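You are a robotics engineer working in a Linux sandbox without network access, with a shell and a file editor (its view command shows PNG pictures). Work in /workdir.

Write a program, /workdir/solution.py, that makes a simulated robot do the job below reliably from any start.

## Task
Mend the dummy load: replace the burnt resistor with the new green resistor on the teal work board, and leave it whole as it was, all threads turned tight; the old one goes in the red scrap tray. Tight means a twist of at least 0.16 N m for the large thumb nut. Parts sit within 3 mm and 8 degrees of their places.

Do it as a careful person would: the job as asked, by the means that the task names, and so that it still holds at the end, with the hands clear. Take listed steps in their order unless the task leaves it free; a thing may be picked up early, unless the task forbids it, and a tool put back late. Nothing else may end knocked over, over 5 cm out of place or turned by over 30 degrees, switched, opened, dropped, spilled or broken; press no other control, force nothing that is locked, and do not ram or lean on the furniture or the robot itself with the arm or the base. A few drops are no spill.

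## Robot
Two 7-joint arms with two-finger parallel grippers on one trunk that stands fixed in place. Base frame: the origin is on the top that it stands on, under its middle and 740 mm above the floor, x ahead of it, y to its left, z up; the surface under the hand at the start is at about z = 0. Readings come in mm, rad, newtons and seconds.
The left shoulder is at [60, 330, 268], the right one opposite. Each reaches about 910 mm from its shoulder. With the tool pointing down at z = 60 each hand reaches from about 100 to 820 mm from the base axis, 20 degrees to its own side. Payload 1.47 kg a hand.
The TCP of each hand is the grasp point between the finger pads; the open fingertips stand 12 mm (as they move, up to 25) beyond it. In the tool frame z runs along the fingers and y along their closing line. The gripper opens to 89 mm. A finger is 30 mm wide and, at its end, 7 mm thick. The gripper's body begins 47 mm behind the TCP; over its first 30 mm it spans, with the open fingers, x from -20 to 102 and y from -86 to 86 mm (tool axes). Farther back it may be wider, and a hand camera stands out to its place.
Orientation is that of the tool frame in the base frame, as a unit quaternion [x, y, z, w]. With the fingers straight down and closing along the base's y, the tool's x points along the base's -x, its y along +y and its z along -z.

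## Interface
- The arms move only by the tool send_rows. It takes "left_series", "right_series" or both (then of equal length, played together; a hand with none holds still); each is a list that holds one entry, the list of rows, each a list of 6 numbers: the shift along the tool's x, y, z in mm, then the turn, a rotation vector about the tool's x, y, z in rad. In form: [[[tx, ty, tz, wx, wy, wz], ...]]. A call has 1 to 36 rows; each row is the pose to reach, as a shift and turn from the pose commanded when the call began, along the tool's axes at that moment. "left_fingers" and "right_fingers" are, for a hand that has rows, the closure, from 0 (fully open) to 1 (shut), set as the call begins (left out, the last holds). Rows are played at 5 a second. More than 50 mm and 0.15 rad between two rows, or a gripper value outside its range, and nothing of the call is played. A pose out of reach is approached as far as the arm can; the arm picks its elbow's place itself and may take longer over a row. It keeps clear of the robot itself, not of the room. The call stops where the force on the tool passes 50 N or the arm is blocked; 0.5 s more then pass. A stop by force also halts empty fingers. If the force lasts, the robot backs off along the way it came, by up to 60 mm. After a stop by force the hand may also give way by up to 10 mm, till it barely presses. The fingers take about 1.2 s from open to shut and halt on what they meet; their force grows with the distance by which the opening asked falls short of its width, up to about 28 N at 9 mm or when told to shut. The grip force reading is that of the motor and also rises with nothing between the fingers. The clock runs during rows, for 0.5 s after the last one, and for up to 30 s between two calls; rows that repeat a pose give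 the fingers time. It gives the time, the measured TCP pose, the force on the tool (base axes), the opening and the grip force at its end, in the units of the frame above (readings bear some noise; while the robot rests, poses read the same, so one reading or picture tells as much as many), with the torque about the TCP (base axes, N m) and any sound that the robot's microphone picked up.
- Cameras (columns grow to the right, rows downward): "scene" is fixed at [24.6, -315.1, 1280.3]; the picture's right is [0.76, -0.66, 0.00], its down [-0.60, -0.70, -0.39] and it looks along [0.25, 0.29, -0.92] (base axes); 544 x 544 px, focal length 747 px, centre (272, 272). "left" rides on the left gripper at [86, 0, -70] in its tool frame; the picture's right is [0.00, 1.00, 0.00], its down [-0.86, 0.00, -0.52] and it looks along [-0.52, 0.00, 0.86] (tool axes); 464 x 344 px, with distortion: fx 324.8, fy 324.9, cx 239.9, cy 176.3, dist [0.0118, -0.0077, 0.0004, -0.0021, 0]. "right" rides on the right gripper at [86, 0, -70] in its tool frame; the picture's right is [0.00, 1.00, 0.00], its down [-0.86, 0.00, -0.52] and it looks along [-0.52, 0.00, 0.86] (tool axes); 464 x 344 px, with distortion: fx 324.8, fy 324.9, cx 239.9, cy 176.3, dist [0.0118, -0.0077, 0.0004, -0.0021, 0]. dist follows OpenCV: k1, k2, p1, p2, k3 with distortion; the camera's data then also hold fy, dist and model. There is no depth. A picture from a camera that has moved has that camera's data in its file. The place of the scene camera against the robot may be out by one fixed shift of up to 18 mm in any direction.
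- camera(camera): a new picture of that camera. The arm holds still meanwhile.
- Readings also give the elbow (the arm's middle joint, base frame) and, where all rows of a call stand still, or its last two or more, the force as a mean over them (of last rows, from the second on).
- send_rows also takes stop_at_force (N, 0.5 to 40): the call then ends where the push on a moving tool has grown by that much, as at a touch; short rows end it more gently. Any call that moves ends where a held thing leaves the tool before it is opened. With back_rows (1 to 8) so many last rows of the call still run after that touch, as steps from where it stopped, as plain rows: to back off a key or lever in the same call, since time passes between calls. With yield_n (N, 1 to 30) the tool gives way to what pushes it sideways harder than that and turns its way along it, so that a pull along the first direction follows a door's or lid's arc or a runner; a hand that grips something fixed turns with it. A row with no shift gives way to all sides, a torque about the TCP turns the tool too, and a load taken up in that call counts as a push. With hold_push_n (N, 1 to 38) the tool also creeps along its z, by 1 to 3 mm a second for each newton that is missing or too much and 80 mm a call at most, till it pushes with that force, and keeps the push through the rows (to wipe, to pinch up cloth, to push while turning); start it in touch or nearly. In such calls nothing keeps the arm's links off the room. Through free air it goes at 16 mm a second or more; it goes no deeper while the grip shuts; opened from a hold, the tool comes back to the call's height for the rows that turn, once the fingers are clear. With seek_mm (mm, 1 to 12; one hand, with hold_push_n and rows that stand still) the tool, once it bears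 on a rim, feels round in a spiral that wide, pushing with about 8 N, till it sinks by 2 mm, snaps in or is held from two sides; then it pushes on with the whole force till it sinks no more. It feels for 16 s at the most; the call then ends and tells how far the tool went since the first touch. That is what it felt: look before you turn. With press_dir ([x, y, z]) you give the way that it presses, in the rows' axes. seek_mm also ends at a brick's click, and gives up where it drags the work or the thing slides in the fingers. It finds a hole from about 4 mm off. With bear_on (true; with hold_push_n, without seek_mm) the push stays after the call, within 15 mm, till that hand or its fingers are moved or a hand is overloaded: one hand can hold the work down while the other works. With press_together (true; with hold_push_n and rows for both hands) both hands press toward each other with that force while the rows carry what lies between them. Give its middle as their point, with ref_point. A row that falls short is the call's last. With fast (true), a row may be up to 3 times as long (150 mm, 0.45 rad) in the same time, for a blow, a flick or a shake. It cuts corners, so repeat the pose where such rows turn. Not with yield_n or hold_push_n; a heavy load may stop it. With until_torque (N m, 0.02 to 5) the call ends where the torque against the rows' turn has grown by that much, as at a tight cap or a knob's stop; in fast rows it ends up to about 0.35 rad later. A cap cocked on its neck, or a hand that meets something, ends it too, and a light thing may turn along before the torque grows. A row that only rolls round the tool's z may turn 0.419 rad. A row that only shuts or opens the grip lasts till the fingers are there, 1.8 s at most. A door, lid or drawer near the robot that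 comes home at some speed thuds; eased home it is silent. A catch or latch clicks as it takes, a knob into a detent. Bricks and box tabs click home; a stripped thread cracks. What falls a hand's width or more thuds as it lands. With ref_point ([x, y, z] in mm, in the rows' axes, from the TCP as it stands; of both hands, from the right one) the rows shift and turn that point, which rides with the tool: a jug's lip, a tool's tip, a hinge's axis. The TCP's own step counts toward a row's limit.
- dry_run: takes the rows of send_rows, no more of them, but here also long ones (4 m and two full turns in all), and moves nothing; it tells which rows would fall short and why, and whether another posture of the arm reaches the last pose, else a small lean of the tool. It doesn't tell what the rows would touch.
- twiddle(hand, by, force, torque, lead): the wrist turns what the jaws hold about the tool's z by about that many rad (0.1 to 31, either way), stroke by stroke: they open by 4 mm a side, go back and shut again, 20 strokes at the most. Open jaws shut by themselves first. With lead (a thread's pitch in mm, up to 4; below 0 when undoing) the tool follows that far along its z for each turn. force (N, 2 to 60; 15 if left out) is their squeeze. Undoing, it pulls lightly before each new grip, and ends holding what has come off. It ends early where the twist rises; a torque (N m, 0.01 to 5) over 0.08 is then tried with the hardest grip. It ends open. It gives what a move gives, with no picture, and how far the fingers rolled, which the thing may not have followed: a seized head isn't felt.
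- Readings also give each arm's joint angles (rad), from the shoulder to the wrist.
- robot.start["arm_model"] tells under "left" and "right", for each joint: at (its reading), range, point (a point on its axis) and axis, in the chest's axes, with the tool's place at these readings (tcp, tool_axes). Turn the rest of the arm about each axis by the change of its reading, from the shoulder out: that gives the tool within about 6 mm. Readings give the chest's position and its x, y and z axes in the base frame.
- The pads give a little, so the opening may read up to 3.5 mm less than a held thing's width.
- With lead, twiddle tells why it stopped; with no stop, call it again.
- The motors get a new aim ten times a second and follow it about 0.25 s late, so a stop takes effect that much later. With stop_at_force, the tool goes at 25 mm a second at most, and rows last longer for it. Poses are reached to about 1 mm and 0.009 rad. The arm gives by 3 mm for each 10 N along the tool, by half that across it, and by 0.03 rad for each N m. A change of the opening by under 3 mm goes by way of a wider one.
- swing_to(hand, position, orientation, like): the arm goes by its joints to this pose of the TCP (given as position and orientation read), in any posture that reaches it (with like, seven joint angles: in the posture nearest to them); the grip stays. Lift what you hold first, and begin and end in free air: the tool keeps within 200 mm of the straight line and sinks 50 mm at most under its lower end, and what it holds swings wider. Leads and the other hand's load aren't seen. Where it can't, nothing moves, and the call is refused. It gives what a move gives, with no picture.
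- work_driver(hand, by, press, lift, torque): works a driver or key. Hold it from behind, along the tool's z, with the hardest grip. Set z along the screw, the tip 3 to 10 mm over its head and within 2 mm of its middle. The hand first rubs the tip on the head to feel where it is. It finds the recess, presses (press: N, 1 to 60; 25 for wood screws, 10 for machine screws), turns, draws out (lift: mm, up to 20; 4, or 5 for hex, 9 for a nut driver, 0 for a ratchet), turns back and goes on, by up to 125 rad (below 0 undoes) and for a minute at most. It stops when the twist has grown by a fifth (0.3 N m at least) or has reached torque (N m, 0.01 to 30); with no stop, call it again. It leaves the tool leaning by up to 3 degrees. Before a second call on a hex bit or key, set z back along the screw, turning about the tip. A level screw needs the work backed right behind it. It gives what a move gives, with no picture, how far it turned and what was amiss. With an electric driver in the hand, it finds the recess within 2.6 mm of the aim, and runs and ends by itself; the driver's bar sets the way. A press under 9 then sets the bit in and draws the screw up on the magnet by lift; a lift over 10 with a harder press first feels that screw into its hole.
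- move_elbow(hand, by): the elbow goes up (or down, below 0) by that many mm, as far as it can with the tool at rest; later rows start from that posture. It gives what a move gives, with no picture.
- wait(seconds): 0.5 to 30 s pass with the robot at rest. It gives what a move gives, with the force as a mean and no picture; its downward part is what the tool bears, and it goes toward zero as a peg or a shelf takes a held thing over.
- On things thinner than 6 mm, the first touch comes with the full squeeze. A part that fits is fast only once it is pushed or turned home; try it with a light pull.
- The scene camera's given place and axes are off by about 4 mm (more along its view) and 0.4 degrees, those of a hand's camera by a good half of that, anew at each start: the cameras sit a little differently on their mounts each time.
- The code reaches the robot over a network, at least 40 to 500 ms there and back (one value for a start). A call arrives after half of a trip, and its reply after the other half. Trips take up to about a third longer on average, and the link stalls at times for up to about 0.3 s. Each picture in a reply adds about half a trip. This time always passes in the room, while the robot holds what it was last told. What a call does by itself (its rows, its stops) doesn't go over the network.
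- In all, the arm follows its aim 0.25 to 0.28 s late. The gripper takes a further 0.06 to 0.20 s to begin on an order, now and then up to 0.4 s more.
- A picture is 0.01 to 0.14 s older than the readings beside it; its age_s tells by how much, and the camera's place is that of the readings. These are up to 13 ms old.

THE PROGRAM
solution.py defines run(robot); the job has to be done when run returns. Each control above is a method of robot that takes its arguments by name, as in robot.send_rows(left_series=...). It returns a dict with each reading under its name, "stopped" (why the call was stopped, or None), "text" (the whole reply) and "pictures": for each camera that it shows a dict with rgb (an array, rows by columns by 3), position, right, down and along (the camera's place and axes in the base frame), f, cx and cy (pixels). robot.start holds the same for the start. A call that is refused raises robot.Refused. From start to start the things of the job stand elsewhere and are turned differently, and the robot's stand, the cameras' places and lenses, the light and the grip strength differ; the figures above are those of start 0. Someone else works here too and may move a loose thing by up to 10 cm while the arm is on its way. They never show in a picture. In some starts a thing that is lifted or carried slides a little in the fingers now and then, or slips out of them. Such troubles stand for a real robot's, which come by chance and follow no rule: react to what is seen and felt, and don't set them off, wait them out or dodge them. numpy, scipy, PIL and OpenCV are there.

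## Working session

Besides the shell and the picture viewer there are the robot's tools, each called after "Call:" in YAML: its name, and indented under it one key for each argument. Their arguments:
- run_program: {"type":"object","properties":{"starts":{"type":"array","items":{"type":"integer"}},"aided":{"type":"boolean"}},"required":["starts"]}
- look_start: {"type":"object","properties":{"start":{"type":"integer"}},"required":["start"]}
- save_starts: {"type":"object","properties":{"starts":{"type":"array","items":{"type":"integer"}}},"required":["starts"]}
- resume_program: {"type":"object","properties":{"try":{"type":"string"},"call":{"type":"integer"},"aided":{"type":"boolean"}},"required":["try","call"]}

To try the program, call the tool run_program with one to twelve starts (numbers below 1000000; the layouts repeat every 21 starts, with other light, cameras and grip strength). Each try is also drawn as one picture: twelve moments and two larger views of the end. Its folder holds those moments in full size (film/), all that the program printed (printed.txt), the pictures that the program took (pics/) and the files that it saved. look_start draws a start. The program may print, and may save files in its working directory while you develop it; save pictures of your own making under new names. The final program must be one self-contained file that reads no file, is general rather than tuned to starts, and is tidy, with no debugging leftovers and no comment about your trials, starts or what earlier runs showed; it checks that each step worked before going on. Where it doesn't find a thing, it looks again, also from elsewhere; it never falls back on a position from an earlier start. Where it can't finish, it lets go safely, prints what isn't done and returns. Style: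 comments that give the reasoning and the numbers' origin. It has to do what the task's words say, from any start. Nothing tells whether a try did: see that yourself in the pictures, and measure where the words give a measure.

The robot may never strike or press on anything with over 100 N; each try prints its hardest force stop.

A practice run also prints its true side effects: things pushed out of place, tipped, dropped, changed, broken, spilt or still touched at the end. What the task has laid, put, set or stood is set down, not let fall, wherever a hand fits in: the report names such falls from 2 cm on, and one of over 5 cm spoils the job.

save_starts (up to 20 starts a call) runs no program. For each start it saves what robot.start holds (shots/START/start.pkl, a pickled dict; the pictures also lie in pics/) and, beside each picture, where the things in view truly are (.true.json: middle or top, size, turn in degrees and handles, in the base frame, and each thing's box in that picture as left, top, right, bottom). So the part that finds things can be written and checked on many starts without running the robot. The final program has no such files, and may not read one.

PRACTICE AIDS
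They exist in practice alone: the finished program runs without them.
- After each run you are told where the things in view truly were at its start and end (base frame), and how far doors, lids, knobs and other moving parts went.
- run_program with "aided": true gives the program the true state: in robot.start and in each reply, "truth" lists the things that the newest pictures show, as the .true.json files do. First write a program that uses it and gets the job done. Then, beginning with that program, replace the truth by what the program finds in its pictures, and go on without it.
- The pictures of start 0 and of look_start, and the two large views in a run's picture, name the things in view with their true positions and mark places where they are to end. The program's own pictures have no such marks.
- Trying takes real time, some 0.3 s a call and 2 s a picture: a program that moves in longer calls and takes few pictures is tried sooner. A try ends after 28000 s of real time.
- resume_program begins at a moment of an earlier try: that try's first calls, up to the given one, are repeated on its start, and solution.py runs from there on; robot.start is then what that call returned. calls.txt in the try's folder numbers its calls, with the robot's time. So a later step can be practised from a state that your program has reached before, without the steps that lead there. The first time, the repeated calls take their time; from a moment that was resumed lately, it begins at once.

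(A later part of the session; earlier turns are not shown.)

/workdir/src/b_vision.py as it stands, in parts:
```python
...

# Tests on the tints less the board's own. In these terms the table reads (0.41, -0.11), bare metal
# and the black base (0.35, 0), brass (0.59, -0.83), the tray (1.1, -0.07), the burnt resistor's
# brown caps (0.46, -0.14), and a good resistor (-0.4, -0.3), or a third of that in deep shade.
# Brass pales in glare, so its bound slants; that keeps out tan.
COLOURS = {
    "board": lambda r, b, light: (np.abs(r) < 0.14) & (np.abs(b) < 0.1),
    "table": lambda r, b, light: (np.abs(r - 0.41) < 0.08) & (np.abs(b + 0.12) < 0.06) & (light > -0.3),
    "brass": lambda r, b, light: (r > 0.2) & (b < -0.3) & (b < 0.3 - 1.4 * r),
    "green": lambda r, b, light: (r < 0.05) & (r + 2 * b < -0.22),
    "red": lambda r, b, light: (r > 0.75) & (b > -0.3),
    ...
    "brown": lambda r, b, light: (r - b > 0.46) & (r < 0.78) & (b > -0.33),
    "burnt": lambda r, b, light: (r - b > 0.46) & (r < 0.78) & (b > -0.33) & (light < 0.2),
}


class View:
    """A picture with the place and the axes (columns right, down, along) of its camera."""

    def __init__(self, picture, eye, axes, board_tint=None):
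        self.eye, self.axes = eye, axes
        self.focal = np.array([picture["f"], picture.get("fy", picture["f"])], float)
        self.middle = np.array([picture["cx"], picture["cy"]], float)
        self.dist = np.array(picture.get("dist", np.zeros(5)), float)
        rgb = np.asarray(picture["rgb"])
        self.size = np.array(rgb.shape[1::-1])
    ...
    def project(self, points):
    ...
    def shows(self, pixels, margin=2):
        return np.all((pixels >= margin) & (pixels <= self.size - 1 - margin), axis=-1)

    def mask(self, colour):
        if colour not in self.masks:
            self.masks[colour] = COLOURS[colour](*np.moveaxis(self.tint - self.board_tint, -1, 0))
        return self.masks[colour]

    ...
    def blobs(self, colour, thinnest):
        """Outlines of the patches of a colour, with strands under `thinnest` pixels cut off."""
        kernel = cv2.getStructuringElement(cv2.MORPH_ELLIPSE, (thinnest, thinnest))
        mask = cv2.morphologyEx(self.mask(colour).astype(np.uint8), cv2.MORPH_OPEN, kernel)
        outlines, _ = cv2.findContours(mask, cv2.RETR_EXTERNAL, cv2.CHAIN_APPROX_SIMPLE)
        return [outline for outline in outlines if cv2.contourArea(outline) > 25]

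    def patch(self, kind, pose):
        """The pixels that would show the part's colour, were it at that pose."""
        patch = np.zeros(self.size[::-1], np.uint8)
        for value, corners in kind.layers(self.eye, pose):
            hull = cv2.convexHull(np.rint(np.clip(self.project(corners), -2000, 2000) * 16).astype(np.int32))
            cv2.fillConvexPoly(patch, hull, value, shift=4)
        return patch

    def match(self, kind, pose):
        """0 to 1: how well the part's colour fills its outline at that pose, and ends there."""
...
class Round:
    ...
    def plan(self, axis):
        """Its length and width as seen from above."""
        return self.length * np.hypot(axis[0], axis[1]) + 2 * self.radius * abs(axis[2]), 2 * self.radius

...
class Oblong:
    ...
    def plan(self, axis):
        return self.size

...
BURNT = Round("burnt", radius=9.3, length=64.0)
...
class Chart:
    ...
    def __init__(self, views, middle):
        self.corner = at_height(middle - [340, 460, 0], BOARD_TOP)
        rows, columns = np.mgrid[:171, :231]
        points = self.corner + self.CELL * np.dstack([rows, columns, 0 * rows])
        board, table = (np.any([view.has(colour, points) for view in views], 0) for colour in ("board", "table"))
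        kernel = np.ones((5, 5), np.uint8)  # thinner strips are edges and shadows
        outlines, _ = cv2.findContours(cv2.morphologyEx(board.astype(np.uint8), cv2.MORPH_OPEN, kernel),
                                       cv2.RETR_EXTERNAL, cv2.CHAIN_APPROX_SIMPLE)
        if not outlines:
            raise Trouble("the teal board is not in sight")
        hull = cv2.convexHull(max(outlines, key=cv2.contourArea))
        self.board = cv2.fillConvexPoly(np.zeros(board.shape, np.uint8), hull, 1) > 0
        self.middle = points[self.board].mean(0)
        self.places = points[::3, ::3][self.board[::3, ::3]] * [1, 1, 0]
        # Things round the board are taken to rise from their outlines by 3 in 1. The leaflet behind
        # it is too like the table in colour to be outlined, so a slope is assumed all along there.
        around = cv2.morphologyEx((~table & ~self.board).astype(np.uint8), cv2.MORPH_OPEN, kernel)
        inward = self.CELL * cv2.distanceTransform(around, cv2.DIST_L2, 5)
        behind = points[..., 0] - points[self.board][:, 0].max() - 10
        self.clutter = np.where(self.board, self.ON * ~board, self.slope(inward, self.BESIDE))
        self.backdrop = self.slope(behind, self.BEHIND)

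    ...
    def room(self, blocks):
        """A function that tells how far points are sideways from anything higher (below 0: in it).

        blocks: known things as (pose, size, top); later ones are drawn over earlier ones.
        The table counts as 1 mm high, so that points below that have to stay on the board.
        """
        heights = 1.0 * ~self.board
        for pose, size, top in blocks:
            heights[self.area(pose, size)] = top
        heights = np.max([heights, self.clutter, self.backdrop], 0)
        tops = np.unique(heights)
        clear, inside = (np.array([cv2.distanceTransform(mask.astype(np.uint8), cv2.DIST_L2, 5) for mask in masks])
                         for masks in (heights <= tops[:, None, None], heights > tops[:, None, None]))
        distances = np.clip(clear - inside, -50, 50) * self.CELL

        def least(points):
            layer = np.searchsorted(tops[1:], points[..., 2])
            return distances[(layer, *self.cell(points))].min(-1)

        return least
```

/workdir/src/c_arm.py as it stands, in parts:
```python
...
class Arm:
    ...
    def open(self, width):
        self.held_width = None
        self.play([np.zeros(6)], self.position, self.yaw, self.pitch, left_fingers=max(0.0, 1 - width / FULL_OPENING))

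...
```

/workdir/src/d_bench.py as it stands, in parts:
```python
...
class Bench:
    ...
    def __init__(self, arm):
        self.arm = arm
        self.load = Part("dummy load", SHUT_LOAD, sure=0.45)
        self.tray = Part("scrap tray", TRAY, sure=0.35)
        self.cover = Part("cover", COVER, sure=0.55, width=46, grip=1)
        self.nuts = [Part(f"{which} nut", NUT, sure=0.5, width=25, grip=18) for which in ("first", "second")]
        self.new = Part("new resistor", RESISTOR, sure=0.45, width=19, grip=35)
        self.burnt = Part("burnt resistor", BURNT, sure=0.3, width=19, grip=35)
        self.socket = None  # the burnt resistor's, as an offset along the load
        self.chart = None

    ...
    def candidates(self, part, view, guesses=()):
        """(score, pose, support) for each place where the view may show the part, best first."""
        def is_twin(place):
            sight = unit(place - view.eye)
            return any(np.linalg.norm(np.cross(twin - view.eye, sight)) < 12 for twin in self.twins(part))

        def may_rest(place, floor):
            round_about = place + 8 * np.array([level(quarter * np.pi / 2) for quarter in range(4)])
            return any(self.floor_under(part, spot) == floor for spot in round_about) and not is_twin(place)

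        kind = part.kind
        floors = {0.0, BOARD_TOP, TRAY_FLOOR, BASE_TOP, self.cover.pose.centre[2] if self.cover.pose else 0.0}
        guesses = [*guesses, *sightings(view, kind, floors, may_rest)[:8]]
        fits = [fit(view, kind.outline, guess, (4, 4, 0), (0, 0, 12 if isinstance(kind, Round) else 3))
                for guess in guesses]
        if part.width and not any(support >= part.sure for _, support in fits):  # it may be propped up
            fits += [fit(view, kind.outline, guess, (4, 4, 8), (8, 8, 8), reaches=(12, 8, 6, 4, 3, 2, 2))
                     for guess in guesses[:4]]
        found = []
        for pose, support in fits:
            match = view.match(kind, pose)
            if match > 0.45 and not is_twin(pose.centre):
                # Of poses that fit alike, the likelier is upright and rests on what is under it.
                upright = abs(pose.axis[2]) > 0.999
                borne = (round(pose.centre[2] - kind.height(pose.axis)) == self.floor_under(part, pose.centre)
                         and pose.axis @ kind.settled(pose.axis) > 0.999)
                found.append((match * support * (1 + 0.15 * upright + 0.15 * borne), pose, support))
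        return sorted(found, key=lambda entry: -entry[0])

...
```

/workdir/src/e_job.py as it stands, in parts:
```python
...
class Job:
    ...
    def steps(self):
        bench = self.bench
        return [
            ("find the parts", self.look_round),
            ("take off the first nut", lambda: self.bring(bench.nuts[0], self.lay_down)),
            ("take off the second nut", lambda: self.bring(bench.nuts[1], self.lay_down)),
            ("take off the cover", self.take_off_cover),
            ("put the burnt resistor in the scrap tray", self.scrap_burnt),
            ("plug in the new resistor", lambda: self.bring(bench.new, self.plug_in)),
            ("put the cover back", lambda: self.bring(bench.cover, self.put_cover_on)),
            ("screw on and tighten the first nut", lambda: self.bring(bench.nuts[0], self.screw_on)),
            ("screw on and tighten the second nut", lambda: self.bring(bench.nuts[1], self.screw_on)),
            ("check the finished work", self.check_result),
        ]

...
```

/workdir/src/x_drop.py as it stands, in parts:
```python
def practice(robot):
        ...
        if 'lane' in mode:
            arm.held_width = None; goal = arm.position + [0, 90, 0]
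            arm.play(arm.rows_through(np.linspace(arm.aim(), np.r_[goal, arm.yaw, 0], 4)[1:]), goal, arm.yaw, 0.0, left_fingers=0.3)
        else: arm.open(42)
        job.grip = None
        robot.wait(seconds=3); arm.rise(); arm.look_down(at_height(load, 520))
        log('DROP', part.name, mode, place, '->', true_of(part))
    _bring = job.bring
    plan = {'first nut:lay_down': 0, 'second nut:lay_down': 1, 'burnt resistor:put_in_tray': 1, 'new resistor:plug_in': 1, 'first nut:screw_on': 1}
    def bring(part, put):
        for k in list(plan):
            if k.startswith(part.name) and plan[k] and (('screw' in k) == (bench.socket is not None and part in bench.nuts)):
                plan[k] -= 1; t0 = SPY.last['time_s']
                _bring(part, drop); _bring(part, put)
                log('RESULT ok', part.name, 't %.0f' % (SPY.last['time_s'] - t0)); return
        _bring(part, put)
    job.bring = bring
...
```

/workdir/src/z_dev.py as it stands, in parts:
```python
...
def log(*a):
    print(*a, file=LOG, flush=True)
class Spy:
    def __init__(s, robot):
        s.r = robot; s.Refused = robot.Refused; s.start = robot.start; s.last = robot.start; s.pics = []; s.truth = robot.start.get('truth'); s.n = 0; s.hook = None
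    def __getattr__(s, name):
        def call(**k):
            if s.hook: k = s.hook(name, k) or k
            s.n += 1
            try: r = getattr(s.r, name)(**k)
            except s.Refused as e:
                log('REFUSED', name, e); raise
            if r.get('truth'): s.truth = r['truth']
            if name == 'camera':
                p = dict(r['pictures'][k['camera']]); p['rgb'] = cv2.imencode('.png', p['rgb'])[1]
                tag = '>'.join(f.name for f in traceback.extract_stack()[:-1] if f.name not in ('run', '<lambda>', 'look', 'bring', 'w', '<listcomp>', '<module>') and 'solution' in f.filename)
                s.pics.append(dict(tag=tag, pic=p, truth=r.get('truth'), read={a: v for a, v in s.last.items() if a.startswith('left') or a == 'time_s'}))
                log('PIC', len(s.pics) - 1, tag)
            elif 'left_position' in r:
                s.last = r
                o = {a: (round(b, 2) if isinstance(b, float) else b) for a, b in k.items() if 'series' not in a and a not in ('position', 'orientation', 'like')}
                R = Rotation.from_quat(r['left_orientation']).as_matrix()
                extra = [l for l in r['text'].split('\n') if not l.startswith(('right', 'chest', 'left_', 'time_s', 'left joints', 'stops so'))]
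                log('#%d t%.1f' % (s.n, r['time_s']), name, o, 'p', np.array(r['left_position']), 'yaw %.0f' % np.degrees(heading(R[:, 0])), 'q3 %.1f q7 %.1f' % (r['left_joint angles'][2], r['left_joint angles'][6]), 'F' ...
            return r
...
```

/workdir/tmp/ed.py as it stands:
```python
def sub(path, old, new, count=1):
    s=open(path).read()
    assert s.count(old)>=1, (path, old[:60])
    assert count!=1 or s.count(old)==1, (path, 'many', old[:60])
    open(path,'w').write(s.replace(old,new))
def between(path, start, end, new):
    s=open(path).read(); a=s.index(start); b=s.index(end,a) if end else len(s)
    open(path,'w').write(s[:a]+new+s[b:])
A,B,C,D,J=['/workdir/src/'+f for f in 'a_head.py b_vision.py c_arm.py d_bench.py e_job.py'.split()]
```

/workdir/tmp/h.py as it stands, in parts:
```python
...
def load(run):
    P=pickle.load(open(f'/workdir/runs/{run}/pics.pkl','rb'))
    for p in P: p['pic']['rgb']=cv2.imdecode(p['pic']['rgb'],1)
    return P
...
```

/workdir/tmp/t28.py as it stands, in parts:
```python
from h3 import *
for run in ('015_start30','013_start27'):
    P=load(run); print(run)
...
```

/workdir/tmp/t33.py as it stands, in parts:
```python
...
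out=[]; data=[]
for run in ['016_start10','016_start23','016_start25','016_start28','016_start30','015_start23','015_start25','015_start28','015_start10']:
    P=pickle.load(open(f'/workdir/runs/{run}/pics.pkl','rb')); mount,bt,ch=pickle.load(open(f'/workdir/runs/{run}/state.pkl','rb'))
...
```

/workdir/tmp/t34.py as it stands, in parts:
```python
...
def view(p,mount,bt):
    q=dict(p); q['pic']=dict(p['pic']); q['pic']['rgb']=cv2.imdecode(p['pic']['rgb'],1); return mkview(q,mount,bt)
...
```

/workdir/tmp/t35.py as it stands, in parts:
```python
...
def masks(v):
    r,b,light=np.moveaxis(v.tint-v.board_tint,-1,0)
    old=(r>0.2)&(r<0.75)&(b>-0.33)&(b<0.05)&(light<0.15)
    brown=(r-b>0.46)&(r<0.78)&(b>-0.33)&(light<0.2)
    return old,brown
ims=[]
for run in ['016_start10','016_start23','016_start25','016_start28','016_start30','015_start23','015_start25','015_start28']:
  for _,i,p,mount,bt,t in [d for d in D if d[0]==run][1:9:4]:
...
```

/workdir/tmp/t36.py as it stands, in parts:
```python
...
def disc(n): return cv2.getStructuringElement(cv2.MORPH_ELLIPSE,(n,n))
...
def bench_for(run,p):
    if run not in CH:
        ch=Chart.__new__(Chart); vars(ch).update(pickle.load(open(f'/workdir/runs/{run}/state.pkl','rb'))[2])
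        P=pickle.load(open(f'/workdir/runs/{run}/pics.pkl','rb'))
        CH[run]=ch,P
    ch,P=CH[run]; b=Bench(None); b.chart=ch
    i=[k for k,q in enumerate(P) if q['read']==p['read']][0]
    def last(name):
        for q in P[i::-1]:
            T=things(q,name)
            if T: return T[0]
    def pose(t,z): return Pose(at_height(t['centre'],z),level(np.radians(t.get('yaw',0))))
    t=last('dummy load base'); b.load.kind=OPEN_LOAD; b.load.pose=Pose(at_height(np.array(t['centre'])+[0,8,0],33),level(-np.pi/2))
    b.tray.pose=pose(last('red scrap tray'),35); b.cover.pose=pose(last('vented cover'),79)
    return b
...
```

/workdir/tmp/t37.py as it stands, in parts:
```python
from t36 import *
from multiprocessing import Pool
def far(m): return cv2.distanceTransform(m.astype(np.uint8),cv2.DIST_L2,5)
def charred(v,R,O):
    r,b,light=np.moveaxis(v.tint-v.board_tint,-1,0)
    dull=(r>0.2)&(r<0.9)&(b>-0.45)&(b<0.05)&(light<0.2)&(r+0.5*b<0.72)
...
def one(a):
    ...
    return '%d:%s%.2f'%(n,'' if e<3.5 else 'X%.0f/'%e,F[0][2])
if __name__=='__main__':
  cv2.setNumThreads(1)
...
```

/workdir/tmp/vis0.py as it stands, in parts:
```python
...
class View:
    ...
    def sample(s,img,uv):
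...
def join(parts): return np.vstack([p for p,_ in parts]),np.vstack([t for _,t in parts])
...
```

View /workdir/tmp/m.png

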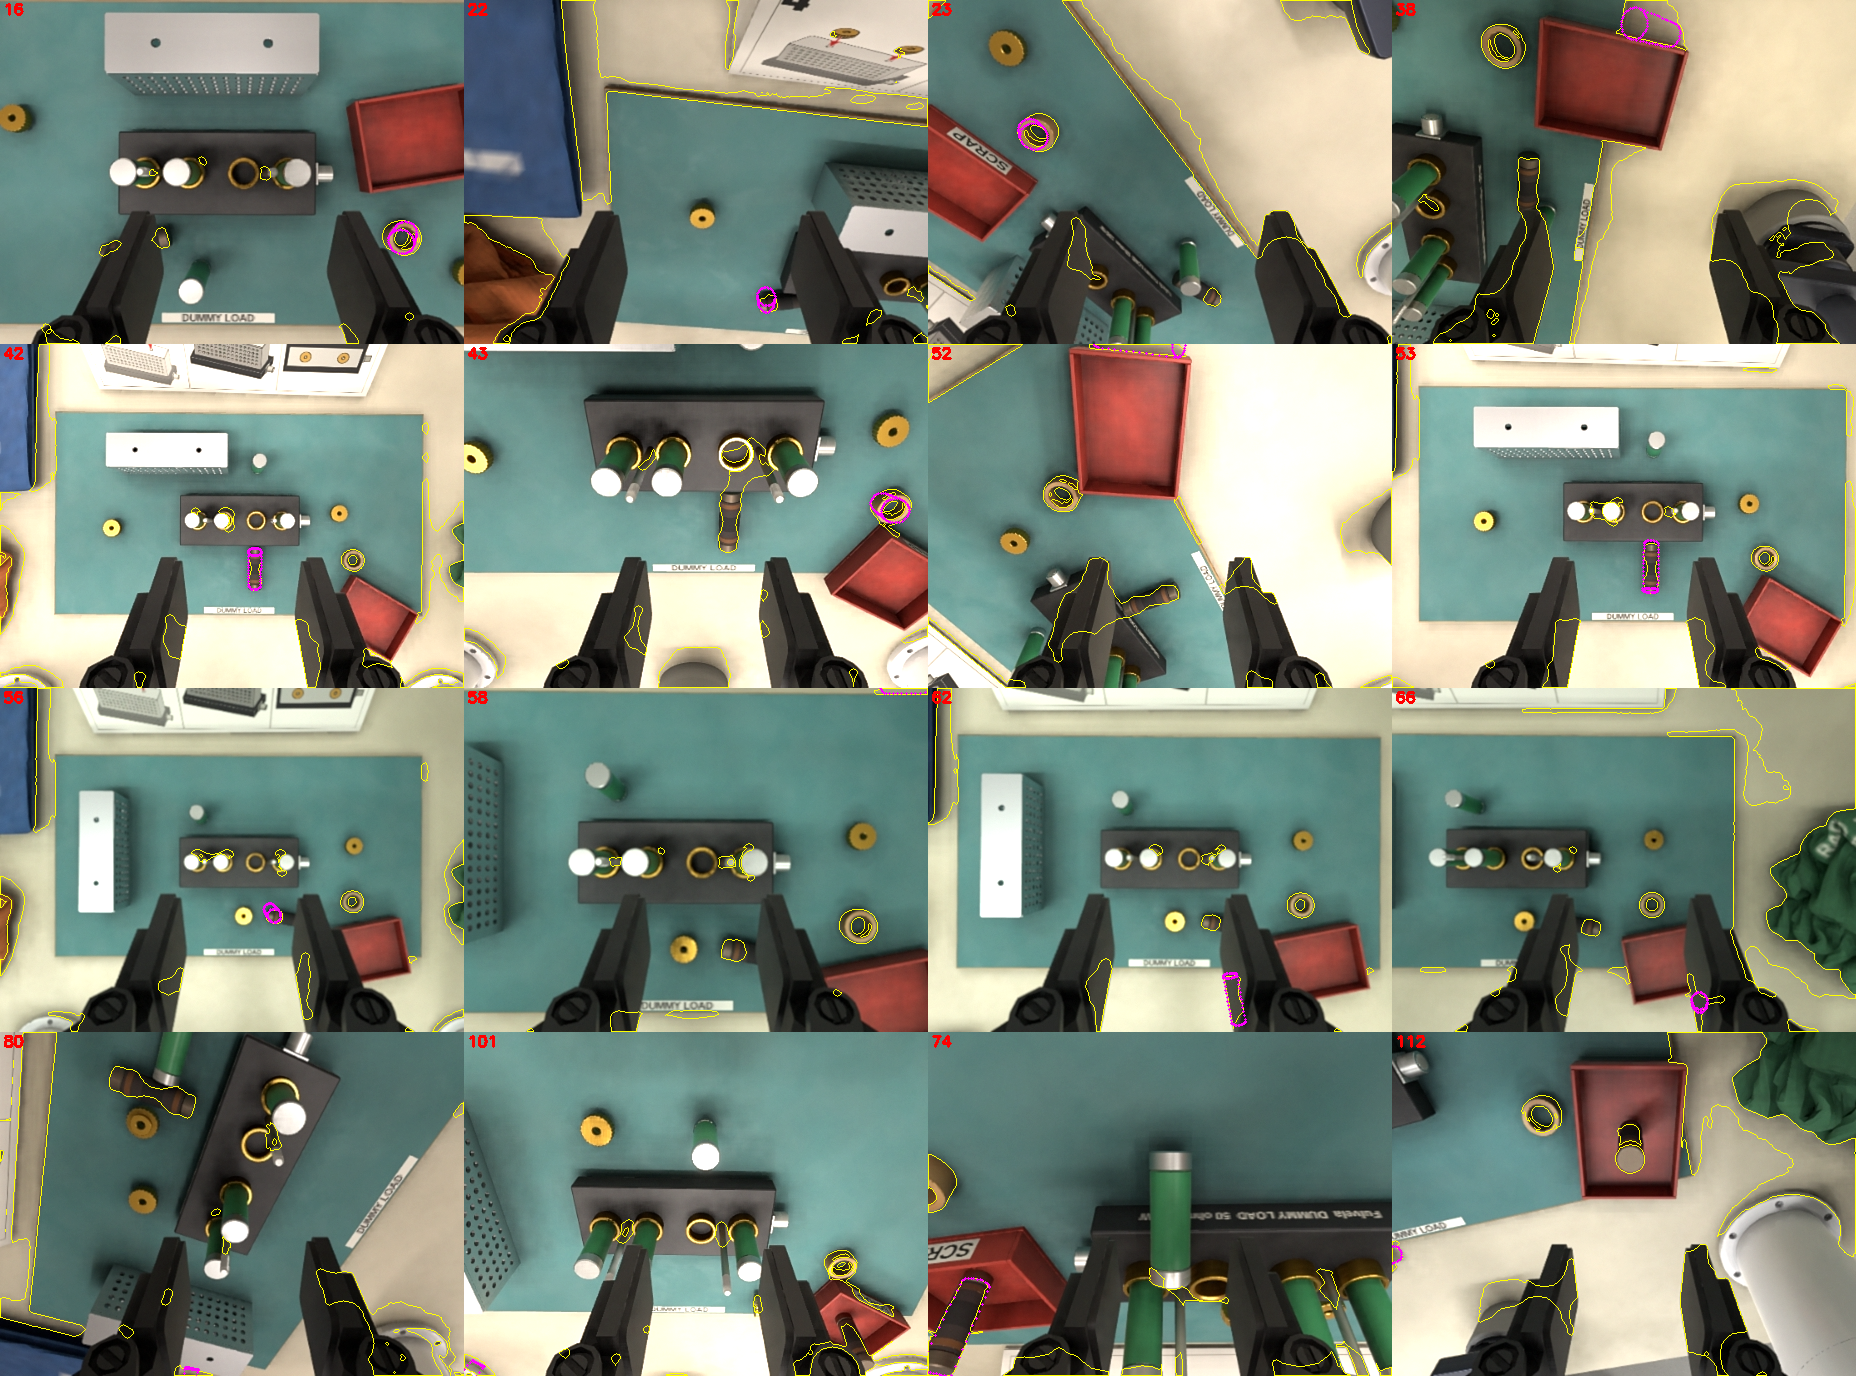

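```bash
cd /workdir/tmp && cat > t39.py <<'EOF'
from t37 import *
import random
def charred(v,R=22,O=5):
    r,b,light=np.moveaxis(v.tint-v.board_tint,-1,0)
    dull=(r>0.2)&(r<0.9)&(b>-0.45)&(b<0.05)&(light<0.2)&(r+0.5*b<0.72)
    ends=cv2.morphologyEx((dull&(r-b>0.46)).astype(np.uint8),cv2.MORPH_OPEN,disc(O))
    reach=R*v.focal[0]/((v.eye[2]-20)/max(-v.axes[2,2],.5))
    return dull&(far(far(ends==0)<reach)>reach-2)
def one(e):
    run,i,p,mount,bt,t=e
    v=view(p,mount,bt); b=bench_for(run,p); c=np.array(t['centre']) if t else np.zeros(3)
    v.masks['burnt']=charred(v)
    out=[]
    for sc,pose,su in b.candidates(b.burnt,v):
        if not v.shows(v.project(pose.centre),15): continue
        body=v.patch(BURNT,pose)>0; L=(v.tint-v.board_tint)[...,2][body]
        out.append((run,i,float(np.linalg.norm(pose.centre-c)),v.match(BURNT,pose),su,float(np.percentile(L,25)),float(np.median(L)),pose))
    return out
if __name__=='__main__':
    cv2.setNumThreads(1); E=list(D[14:]); random.seed(1)
    for run in ['016_start23','016_start25','016_start28','016_start30','015_start23','015_start25','015_start28','015_start10','013_start22','013_start27','013_start37']:
        P=pickle.load(open(f'/workdir/runs/{run}/pics.pkl','rb')); mount,bt,ch=pickle.load(open(f'/workdir/runs/{run}/state.pkl','rb'))
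        k=[i for i,p in enumerate(P) if 'scrap_burnt' in p['tag']]
        if not k: continue
        for i in random.sample(range(9,k[0]),10): E.append((run,i,P[i],mount,bt,None))
    with Pool(2) as P: out=P.map(one,E,chunksize=10)
    pickle.dump(out,open('o39.pkl','wb'))
    good=[o[0] for o in out if o and o[0][2]<3.5]; near=[o[0] for o in out if o and 3.5<=o[0][2]<40]; bad=[x for o in out for x in o if x[2]>=40]
    print('good',len(good)); print(np.percentile([g[3:7] for g in good],[0,5,25,50,100],axis=0))
    print('near'); [print('  ',x[0],x[1],np.round(x[2:7],2),x[7].centre,x[7].axis) for x in near]
    print('bad',len(bad)); seen=set()
    for x in sorted(bad,key=lambda x:-x[3]*x[4]):
        if x[:2] not in seen and len(seen)<22: seen.add(x[:2]); print('  ',x[0],x[1],np.round(x[2:7],2),x[7].centre,x[7].axis)
EOF
OMP_NUM_THREADS=1 python3 t39.py
```

```text
good 75
[[ 0.67  0.47 -1.84 -1.44]
 [ 0.72  0.63 -1.77 -1.41]
 [ 0.77  0.76 -1.48 -1.08]
 [ 0.79  0.85 -1.17 -0.91]
 [ 0.88  1.   -0.83 -0.11]]
near
   016_start23 49 [35.05  0.58  0.53 -1.35 -0.84] [310.88 241.45  33.05] [0.83 0.26 0.5 ]
   016_start28 36 [14.05  0.85  0.93 -0.86 -0.74] [290.06 -37.9   33.05] [0.87 0.03 0.5 ]
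   016_start28 52 [14.61  0.81  0.89 -0.95 -0.8 ] [293.88 -37.13  33.05] [-0.87  0.04  0.5 ]
   016_start30 29 [36.62  0.56  0.43 -0.72 -0.47] [290.18 -12.85  41.  ] [0. 0. 1.]
   015_start23 81 [14.75  0.9   0.71 -1.14 -1.  ] [409.48 -57.86  45.  ] [0. 0. 1.]
   015_start28 76 [10.93  0.8   0.58 -1.5  -1.21] [ 209.43 -221.89   45.  ] [0. 0. 1.]
   015_start28 81 [25.34  0.64  0.61 -1.56 -1.03] [ 194.92 -226.43   45.36] [-0.47 -0.18  0.87]
   015_start28 86 [35.73  0.77  0.46 -1.63 -1.24] [ 190.   -236.02   37.05] [-0.7  -0.52  0.5 ]
   015_start28 117 [16.39  0.79  0.77 -1.59 -1.22] [ 204.34 -224.4    45.36] [-0.4  -0.3   0.87]
   015_start28 143 [20.34  0.83  0.51 -1.6  -1.2 ] [ 201.33 -226.97   45.  ] [0. 0. 1.]
   015_start10 80 [17.5   0.72  0.65 -0.27  0.01] [ 206.05 -201.68   45.36] [ 0.48 -0.12  0.87]
bad 460
   016_start28 50 [270.97   0.89   0.61  -0.25   0.02] [ 296.33 -307.97   41.36] [0.49 0.1  0.87]
   016_start28 17 [559.13   0.77   0.57   0.02   0.12] [ 530.89 -173.78   24.05] [-0.47  0.72  0.5 ]
   016_start23 46 [302.56   0.65   0.66   0.02   0.11] [517.68   7.56  33.05] [-0.55  0.67  0.5 ]
   015_start10 59 [281.19   0.75   0.55  -0.66  -0.54] [ 239.4  -141.58   41.36] [-0.42 -0.28  0.87]
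   013_start27 16 [357.13   0.66   0.59  -1.09  -0.69] [ 332.39 -123.88   41.36] [0.45 0.22 0.87]
   016_start25 43 [96.37  0.6   0.65 -0.56 -0.38] [208.06 -73.35  32.36] [0.16 0.47 0.87]
   015_start25 91 [46.84  0.75  0.51 -1.59 -1.29] [ 185.01 -148.29   22.3 ] [0.8  0.61 0.  ]
   015_start23 27 [309.81   0.63   0.61  -1.16  -0.68] [303.6  -45.8   41.36] [-0.27 -0.42  0.87]
   016_start23 50 [258.46   0.48   0.77  -0.91  -0.69] [293.42 -44.47  41.36] [-0.5   0.01  0.87]
   015_start25 104 [46.83  0.77  0.47 -1.6  -1.26] [ 183.09 -145.43   22.3 ] [0.85 0.53 0.  ]
   016_start30 53 [191.01   0.65   0.55  -0.69  -0.67] [ 177.99 -201.8    32.36] [0.46 0.19 0.87]
   015_start25 67 [46.09  0.74  0.49 -1.69 -1.44] [ 185.65 -147.73   22.3 ] [0.8 0.6 0. ]
   016_start23 54 [273.95   0.76   0.47  -0.56  -0.1 ] [466.29 427.59  18.3 ] [-1.    0.01  0.  ]
   015_start25 86 [46.76  0.77  0.46 -1.63 -1.29] [ 183.49 -145.92   22.3 ] [0.85 0.53 0.  ]
   015_start25 44 [499.79   0.71   0.49  -1.96  -1.31] [444.9  223.94  41.36] [ 0.23 -0.44  0.87]
   013_start27 22 [335.35   0.66   0.53  -0.15   0.01] [128.28 309.7    9.3 ] [0.3  0.95 0.  ]
   015_start25 96 [46.81  0.75  0.46 -1.64 -1.33] [ 185.12 -148.39   22.3 ] [0.8  0.61 0.  ]
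   015_start25 80 [87.1   0.52  0.66 -0.68 -0.42] [ 304.51 -133.5    41.36] [0.08 0.49 0.87]
   016_start30 50 [85.52  0.67  0.51 -1.21 -1.17] [269.57  43.21  41.36] [-0.27 -0.42  0.87]
   016_start23 40 [56.62  0.69  0.5  -1.37 -1.04] [324.39 197.18  65.36] [0.3  0.4  0.87]
   016_start23 39 [249.36   0.76   0.45  -0.68  -0.36] [310.67 -34.92  41.36] [0.14 0.48 0.87]
   016_start28 49 [134.38   0.61   0.54  -0.96  -0.72] [ 309.72 -169.03   41.36] [0.   0.5  0.87]
```

```bash
cd /workdir/tmp && cat > e40.py <<'EOF'
from ed import *
between(B,'# Tests on the tints less','COLOURS = {','''# Tests on the tints less the board's own. In these terms the table reads (0.41, -0.11), bare metal
# and the black base (0.35, 0), brass (0.59, -0.83), the tray (1.1, -0.07), and a good resistor
# (-0.4, -0.3), or a third of that in deep shade. Brass pales in glare, so its bound slants; that
# keeps out tan. The burnt resistor has brown caps (0.46, -0.14), orange rings and a grey middle.
''')
sub(B,'''    "burnt": lambda r, b, light: (r - b > 0.46) & (r < 0.78) & (b > -0.33) & (light < 0.2),
''','''    "burnt": lambda r, b, light: (r > 0.2) & (r + b / 2 < 0.72) & (np.abs(b + 0.2) < 0.25) & (light < 0.2),
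''')
sub(B,'''class View:
''','''def opened(mask, thinnest):
    """The mask without strands under that many pixels."""
    kernel = cv2.getStructuringElement(cv2.MORPH_ELLIPSE, (thinnest, thinnest))
    return cv2.morphologyEx(mask.astype(np.uint8), cv2.MORPH_OPEN, kernel)


def depth_in(mask):
    """How many pixels each one lies inside the mask."""
    return cv2.distanceTransform(mask.astype(np.uint8), cv2.DIST_L2, 5)


class View:
''')
sub(B,'''            self.masks[colour] = COLOURS[colour](*np.moveaxis(self.tint - self.board_tint, -1, 0))
''','''            mask = COLOURS[colour](*np.moveaxis(self.tint - self.board_tint, -1, 0))
            if colour == "burnt":
                # Its middle looks like the base and the fingers, and so counts only between brown
                # ends: where a disc of 22 mm radius, which just spans that gap, cannot get.
                radius = 22 * self.focal[0] * max(-self.axes[2, 2], 0.5) / (self.eye[2] - 20)
                ends = opened(mask & self.mask("brown"), 5)
                mask &= depth_in(depth_in(ends == 0) < radius) > radius - 2
            self.masks[colour] = mask
''')
sub(B,'''        """Outlines of the patches of a colour, with strands under `thinnest` pixels cut off."""
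        kernel = cv2.getStructuringElement(cv2.MORPH_ELLIPSE, (thinnest, thinnest))
        mask = cv2.morphologyEx(self.mask(colour).astype(np.uint8), cv2.MORPH_OPEN, kernel)
        outlines, _ = cv2.findContours(mask, cv2.RETR_EXTERNAL, cv2.CHAIN_APPROX_SIMPLE)
''','''        """Outlines of the patches of a colour."""
        mask = opened(self.mask(colour), thinnest)
        outlines, _ = cv2.findContours(mask, cv2.RETR_EXTERNAL, cv2.CHAIN_APPROX_SIMPLE)
''')
sub(B,"inward = self.CELL * cv2.distanceTransform(around, cv2.DIST_L2, 5)","inward = self.CELL * depth_in(around)")
sub(B,'''        clear, inside = (np.array([cv2.distanceTransform(mask.astype(np.uint8), cv2.DIST_L2, 5) for mask in masks])
                         for masks in (heights <= tops[:, None, None], heights > tops[:, None, None]))
        distances = np.clip(clear - inside, -50, 50) * self.CELL
''','''        distances = [depth_in(heights <= top) - depth_in(heights > top) for top in tops]
        distances = np.clip(distances, -50, 50) * self.CELL
''')
sub(D,'BURNT, sure=0.3,','BURNT, sure=0.6,')
sub(D,"            if match > 0.45 and not is_twin(pose.centre):","            if match > 0.45 and view.shows(view.project(pose.centre), 15) and not is_twin(pose.centre):")
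EOF
python3 e40.py && cat > t41.py <<'EOF'
from t36 import *
from multiprocessing import Pool
def one(n):
    run,i,p,mount,bt,t=D[n]
    v=view(p,mount,bt); b=bench_for(run,p); c=np.array(t['centre'])
    F=b.candidates(b.burnt,v)
    if not F: return '%d:-'%n
    e=np.linalg.norm(F[0][1].centre-c)
    return '%d:%s%.2f'%(n,'' if e<3.5 else 'X%.0f/'%e,F[0][2])
if __name__=='__main__':
    cv2.setNumThreads(1)
    with Pool(2) as P: out=P.map(one,range(len(D)),chunksize=14)
    for k in range(0,len(out),14): print('  ',' '.join(out[k:k+14]))
EOF
OMP_NUM_THREADS=1 python3 t41.py
```

```text
   0:X161/0.46 1:- 2:- 3:X92/0.18 4:- 5:X92/0.26 6:- 7:X97/0.18 8:- 9:X94/0.20 10:- 11:X95/0.20 12:- 13:X92/0.32
   14:0.81 15:0.72 16:X241/0.73 17:0.78 18:0.78 19:0.73 20:0.78 21:0.89 22:X29/0.64 23:X162/0.46 24:0.97 25:0.91 26:0.88 27:0.93
   28:0.81 29:0.69 30:0.77 31:0.86 32:0.92 33:0.84 34:0.91 35:0.64 36:0.89 37:0.92 38:X186/0.36 39:0.92 40:0.76 41:0.78
   42:X14/0.93 43:X65/0.47 44:0.80 45:0.77 46:0.64 47:0.76 48:0.89 49:0.93 50:0.69 51:0.69 52:X271/0.61 53:X15/0.89 54:0.73 55:0.58
   56:X37/0.43 57:0.74 58:- 59:0.78 60:0.78 61:0.89 62:X105/0.30 63:0.86 64:0.74 65:0.86 66:X32/0.77 67:0.77 68:0.76 69:0.78
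   70:0.91 71:1.00 72:1.00 73:0.72 74:X15/0.71 75:0.85 76:0.93 77:X7/0.92 78:- 79:0.78 80:0.70 81:0.85 82:X4/0.55 83:0.81
   84:0.97 85:0.99 86:0.88 87:X5/0.45 88:X401/0.36 89:0.99 90:0.86 91:0.99 92:0.86 93:0.97 94:0.86 95:- 96:0.84 97:0.70
   98:0.95 99:0.97 100:X11/0.58 101:- 102:1.00 103:X25/0.61 104:X27/0.36 105:1.00 106:- 107:X19/0.75 108:1.00 109:X95/0.54 110:X20/0.49 111:1.00
   112:X17/0.65 113:0.96 114:X75/0.22 115:0.62
```

```bash
cd /workdir && python3 - <<'EOF'
import re,glob,collections,numpy as np
S=collections.defaultdict(list)
for f in glob.glob('runs/01[3-6]_*/log.txt'):
    for l in open(f):
        m=re.match(r"  cand (.*?) \[\('([\d.]+)/([\d.]+)', \[.*?\], \[(.*?)\]\).*err \[(.*?)\] tilt (\S+)",l)
        if not m: continue
        e=np.array(m[5].split(),float)
        if np.linalg.norm(e[:2])>3: continue
        up=abs(float(m[4].split(',')[2]))>0.995
        S[m[1].replace('first ','').replace('second ','')].append((float(m[2])/(1.3 if up else 1.15),float(m[3])))
for k,v in S.items(): print(k,len(v),np.percentile(v,[0,1,5,25,50],axis=0).T.round(2).tolist())
EOF
```

```text
scrap tray 65 [[0.81, 0.81, 0.82, 0.86, 0.92], [0.45, 0.53, 0.75, 0.84, 0.95]]
new resistor 343 [[0.5, 0.61, 0.73, 0.84, 0.88], [0.43, 0.45, 0.48, 0.6, 0.73]]
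nut 605 [[0.42, 0.59, 0.75, 0.86, 0.9], [0.43, 0.52, 0.63, 0.73, 0.83]]
cover 100 [[0.53, 0.55, 0.91, 0.97, 0.98], [0.39, 0.46, 0.78, 0.9, 0.93]]
burnt resistor 118 [[0.55, 0.68, 0.7, 0.75, 0.83], [0.35, 0.42, 0.43, 0.54, 0.76]]
```

```bash
cd /workdir && python3 - <<'EOF'
import re,glob,collections,numpy as np
S=collections.defaultdict(list)
for f in sorted(glob.glob('runs/01[0-6]_*/log.txt')):
    pic=None
    for l in open(f):
        if l.startswith('PIC'): pic=l.split()[1:]
        m=re.match(r"  cand (burnt.*?) \[\('([\d.]+)/([\d.]+)', \[(.*?)\], \[(.*?)\]\).*err \[(.*?)\] tilt (\S+)",l)
        if not m: continue
        e=np.array(m[6].split(),float)
        if np.linalg.norm(e[:2])>3: continue
        S[f[5:-8],float(m[7])<5].append(m[3])
for k,v in S.items(): print(k,' '.join(v[:24]))
EOF
```

```text
('010_start0', True) 0.99 0.97
('010_start10', True) 0.97
('010_start8', True) 1.00 1.00
('011_start10', True) 0.89 0.86
('011_start22', True) 0.96 0.93
('011_start23', True) 0.99 0.97
('011_start24', True) 1.00 0.96
('011_start25', True) 0.96 0.93
('011_start26', True) 0.97 0.85
('011_start28', True) 0.92 0.95
('011_start30', True) 0.88 0.80
('011_start32', True) 0.97
('011_start33', True) 0.99 1.00
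('013_start10', True) 0.91 0.95
('013_start22', True) 0.99 0.95
('013_start24', True) 0.96 0.99
('013_start27', True) 0.95 0.99
('015_start10', True) 0.95 0.95 0.47 0.65
('015_start23', True) 1.00 0.95 0.59 0.53
('015_start23', False) 0.72 0.85 0.47 0.81 0.55 0.76 0.50 0.85 0.80 0.46 0.81 0.55 0.85 0.42 0.82 0.81 0.53 0.82 0.43 0.86 0.47 0.81 0.82 0.42
('015_start24', True) 0.96 0.97 0.59 0.50
('015_start25', True) 0.99 0.99 0.74 0.66
('015_start25', False) 0.73 0.82 0.86 0.73 0.81 0.51 0.79 0.99 0.51
('015_start28', True) 0.97 0.96 0.66 0.64
('015_start28', False) 1.00 0.92 0.53 0.72 0.97 0.92 0.72 0.69 0.81 0.69 0.49 0.35 0.88 0.54 0.46 0.86 0.73 0.82 0.54 0.45 0.76 0.58 0.53 0.82
('015_start30', True) 0.92
```

```bash
cd /workdir/tmp && cat > e41.py <<'EOF'
from ed import *
sub(D,"            if match > 0.45 and view.shows(view.project(pose.centre), 15) and not is_twin(pose.centre):",
"""            in_view = view.shows(view.project(pose.centre), margin=15)
            if in_view and match > max(0.45, part.sure) and not is_twin(pose.centre):""")
Z='/workdir/src/z_dev.py'
sub(Z,"            s.n += 1\n","            s.n += 1\n            if s.last['time_s'] > 1700 or time.time() - s.t0 > 3000: raise RuntimeError('time limit')\n")
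sub(Z,"s.n = 0; s.hook = None","s.n = 0; s.hook = None; s.t0 = time.time()")
X='/workdir/src/x_drop.py'
sub(X,"plan = {'first nut:lay_down': 0, 'second nut:lay_down': 1, 'burnt resistor:put_in_tray': 1, 'new resistor:plug_in': 1, 'first nut:screw_on': 1}","plan = {'burnt resistor:put_in_tray': 1, 'new resistor:plug_in': 1, 'first nut:screw_on': 1}")
sub(X,"if k.startswith(part.name) and plan[k] and (('screw' in k) == (bench.socket is not None and part in bench.nuts)):","if k.startswith(part.name) and plan[k] and (('screw' in k) == (bench.socket is not None and part in bench.nuts)) and put.__name__ in k:")
EOF
python3 e41.py && cd .. && ./build.sh z_dev.py x_drop.py
```

```text
1704 ../solution.py
```

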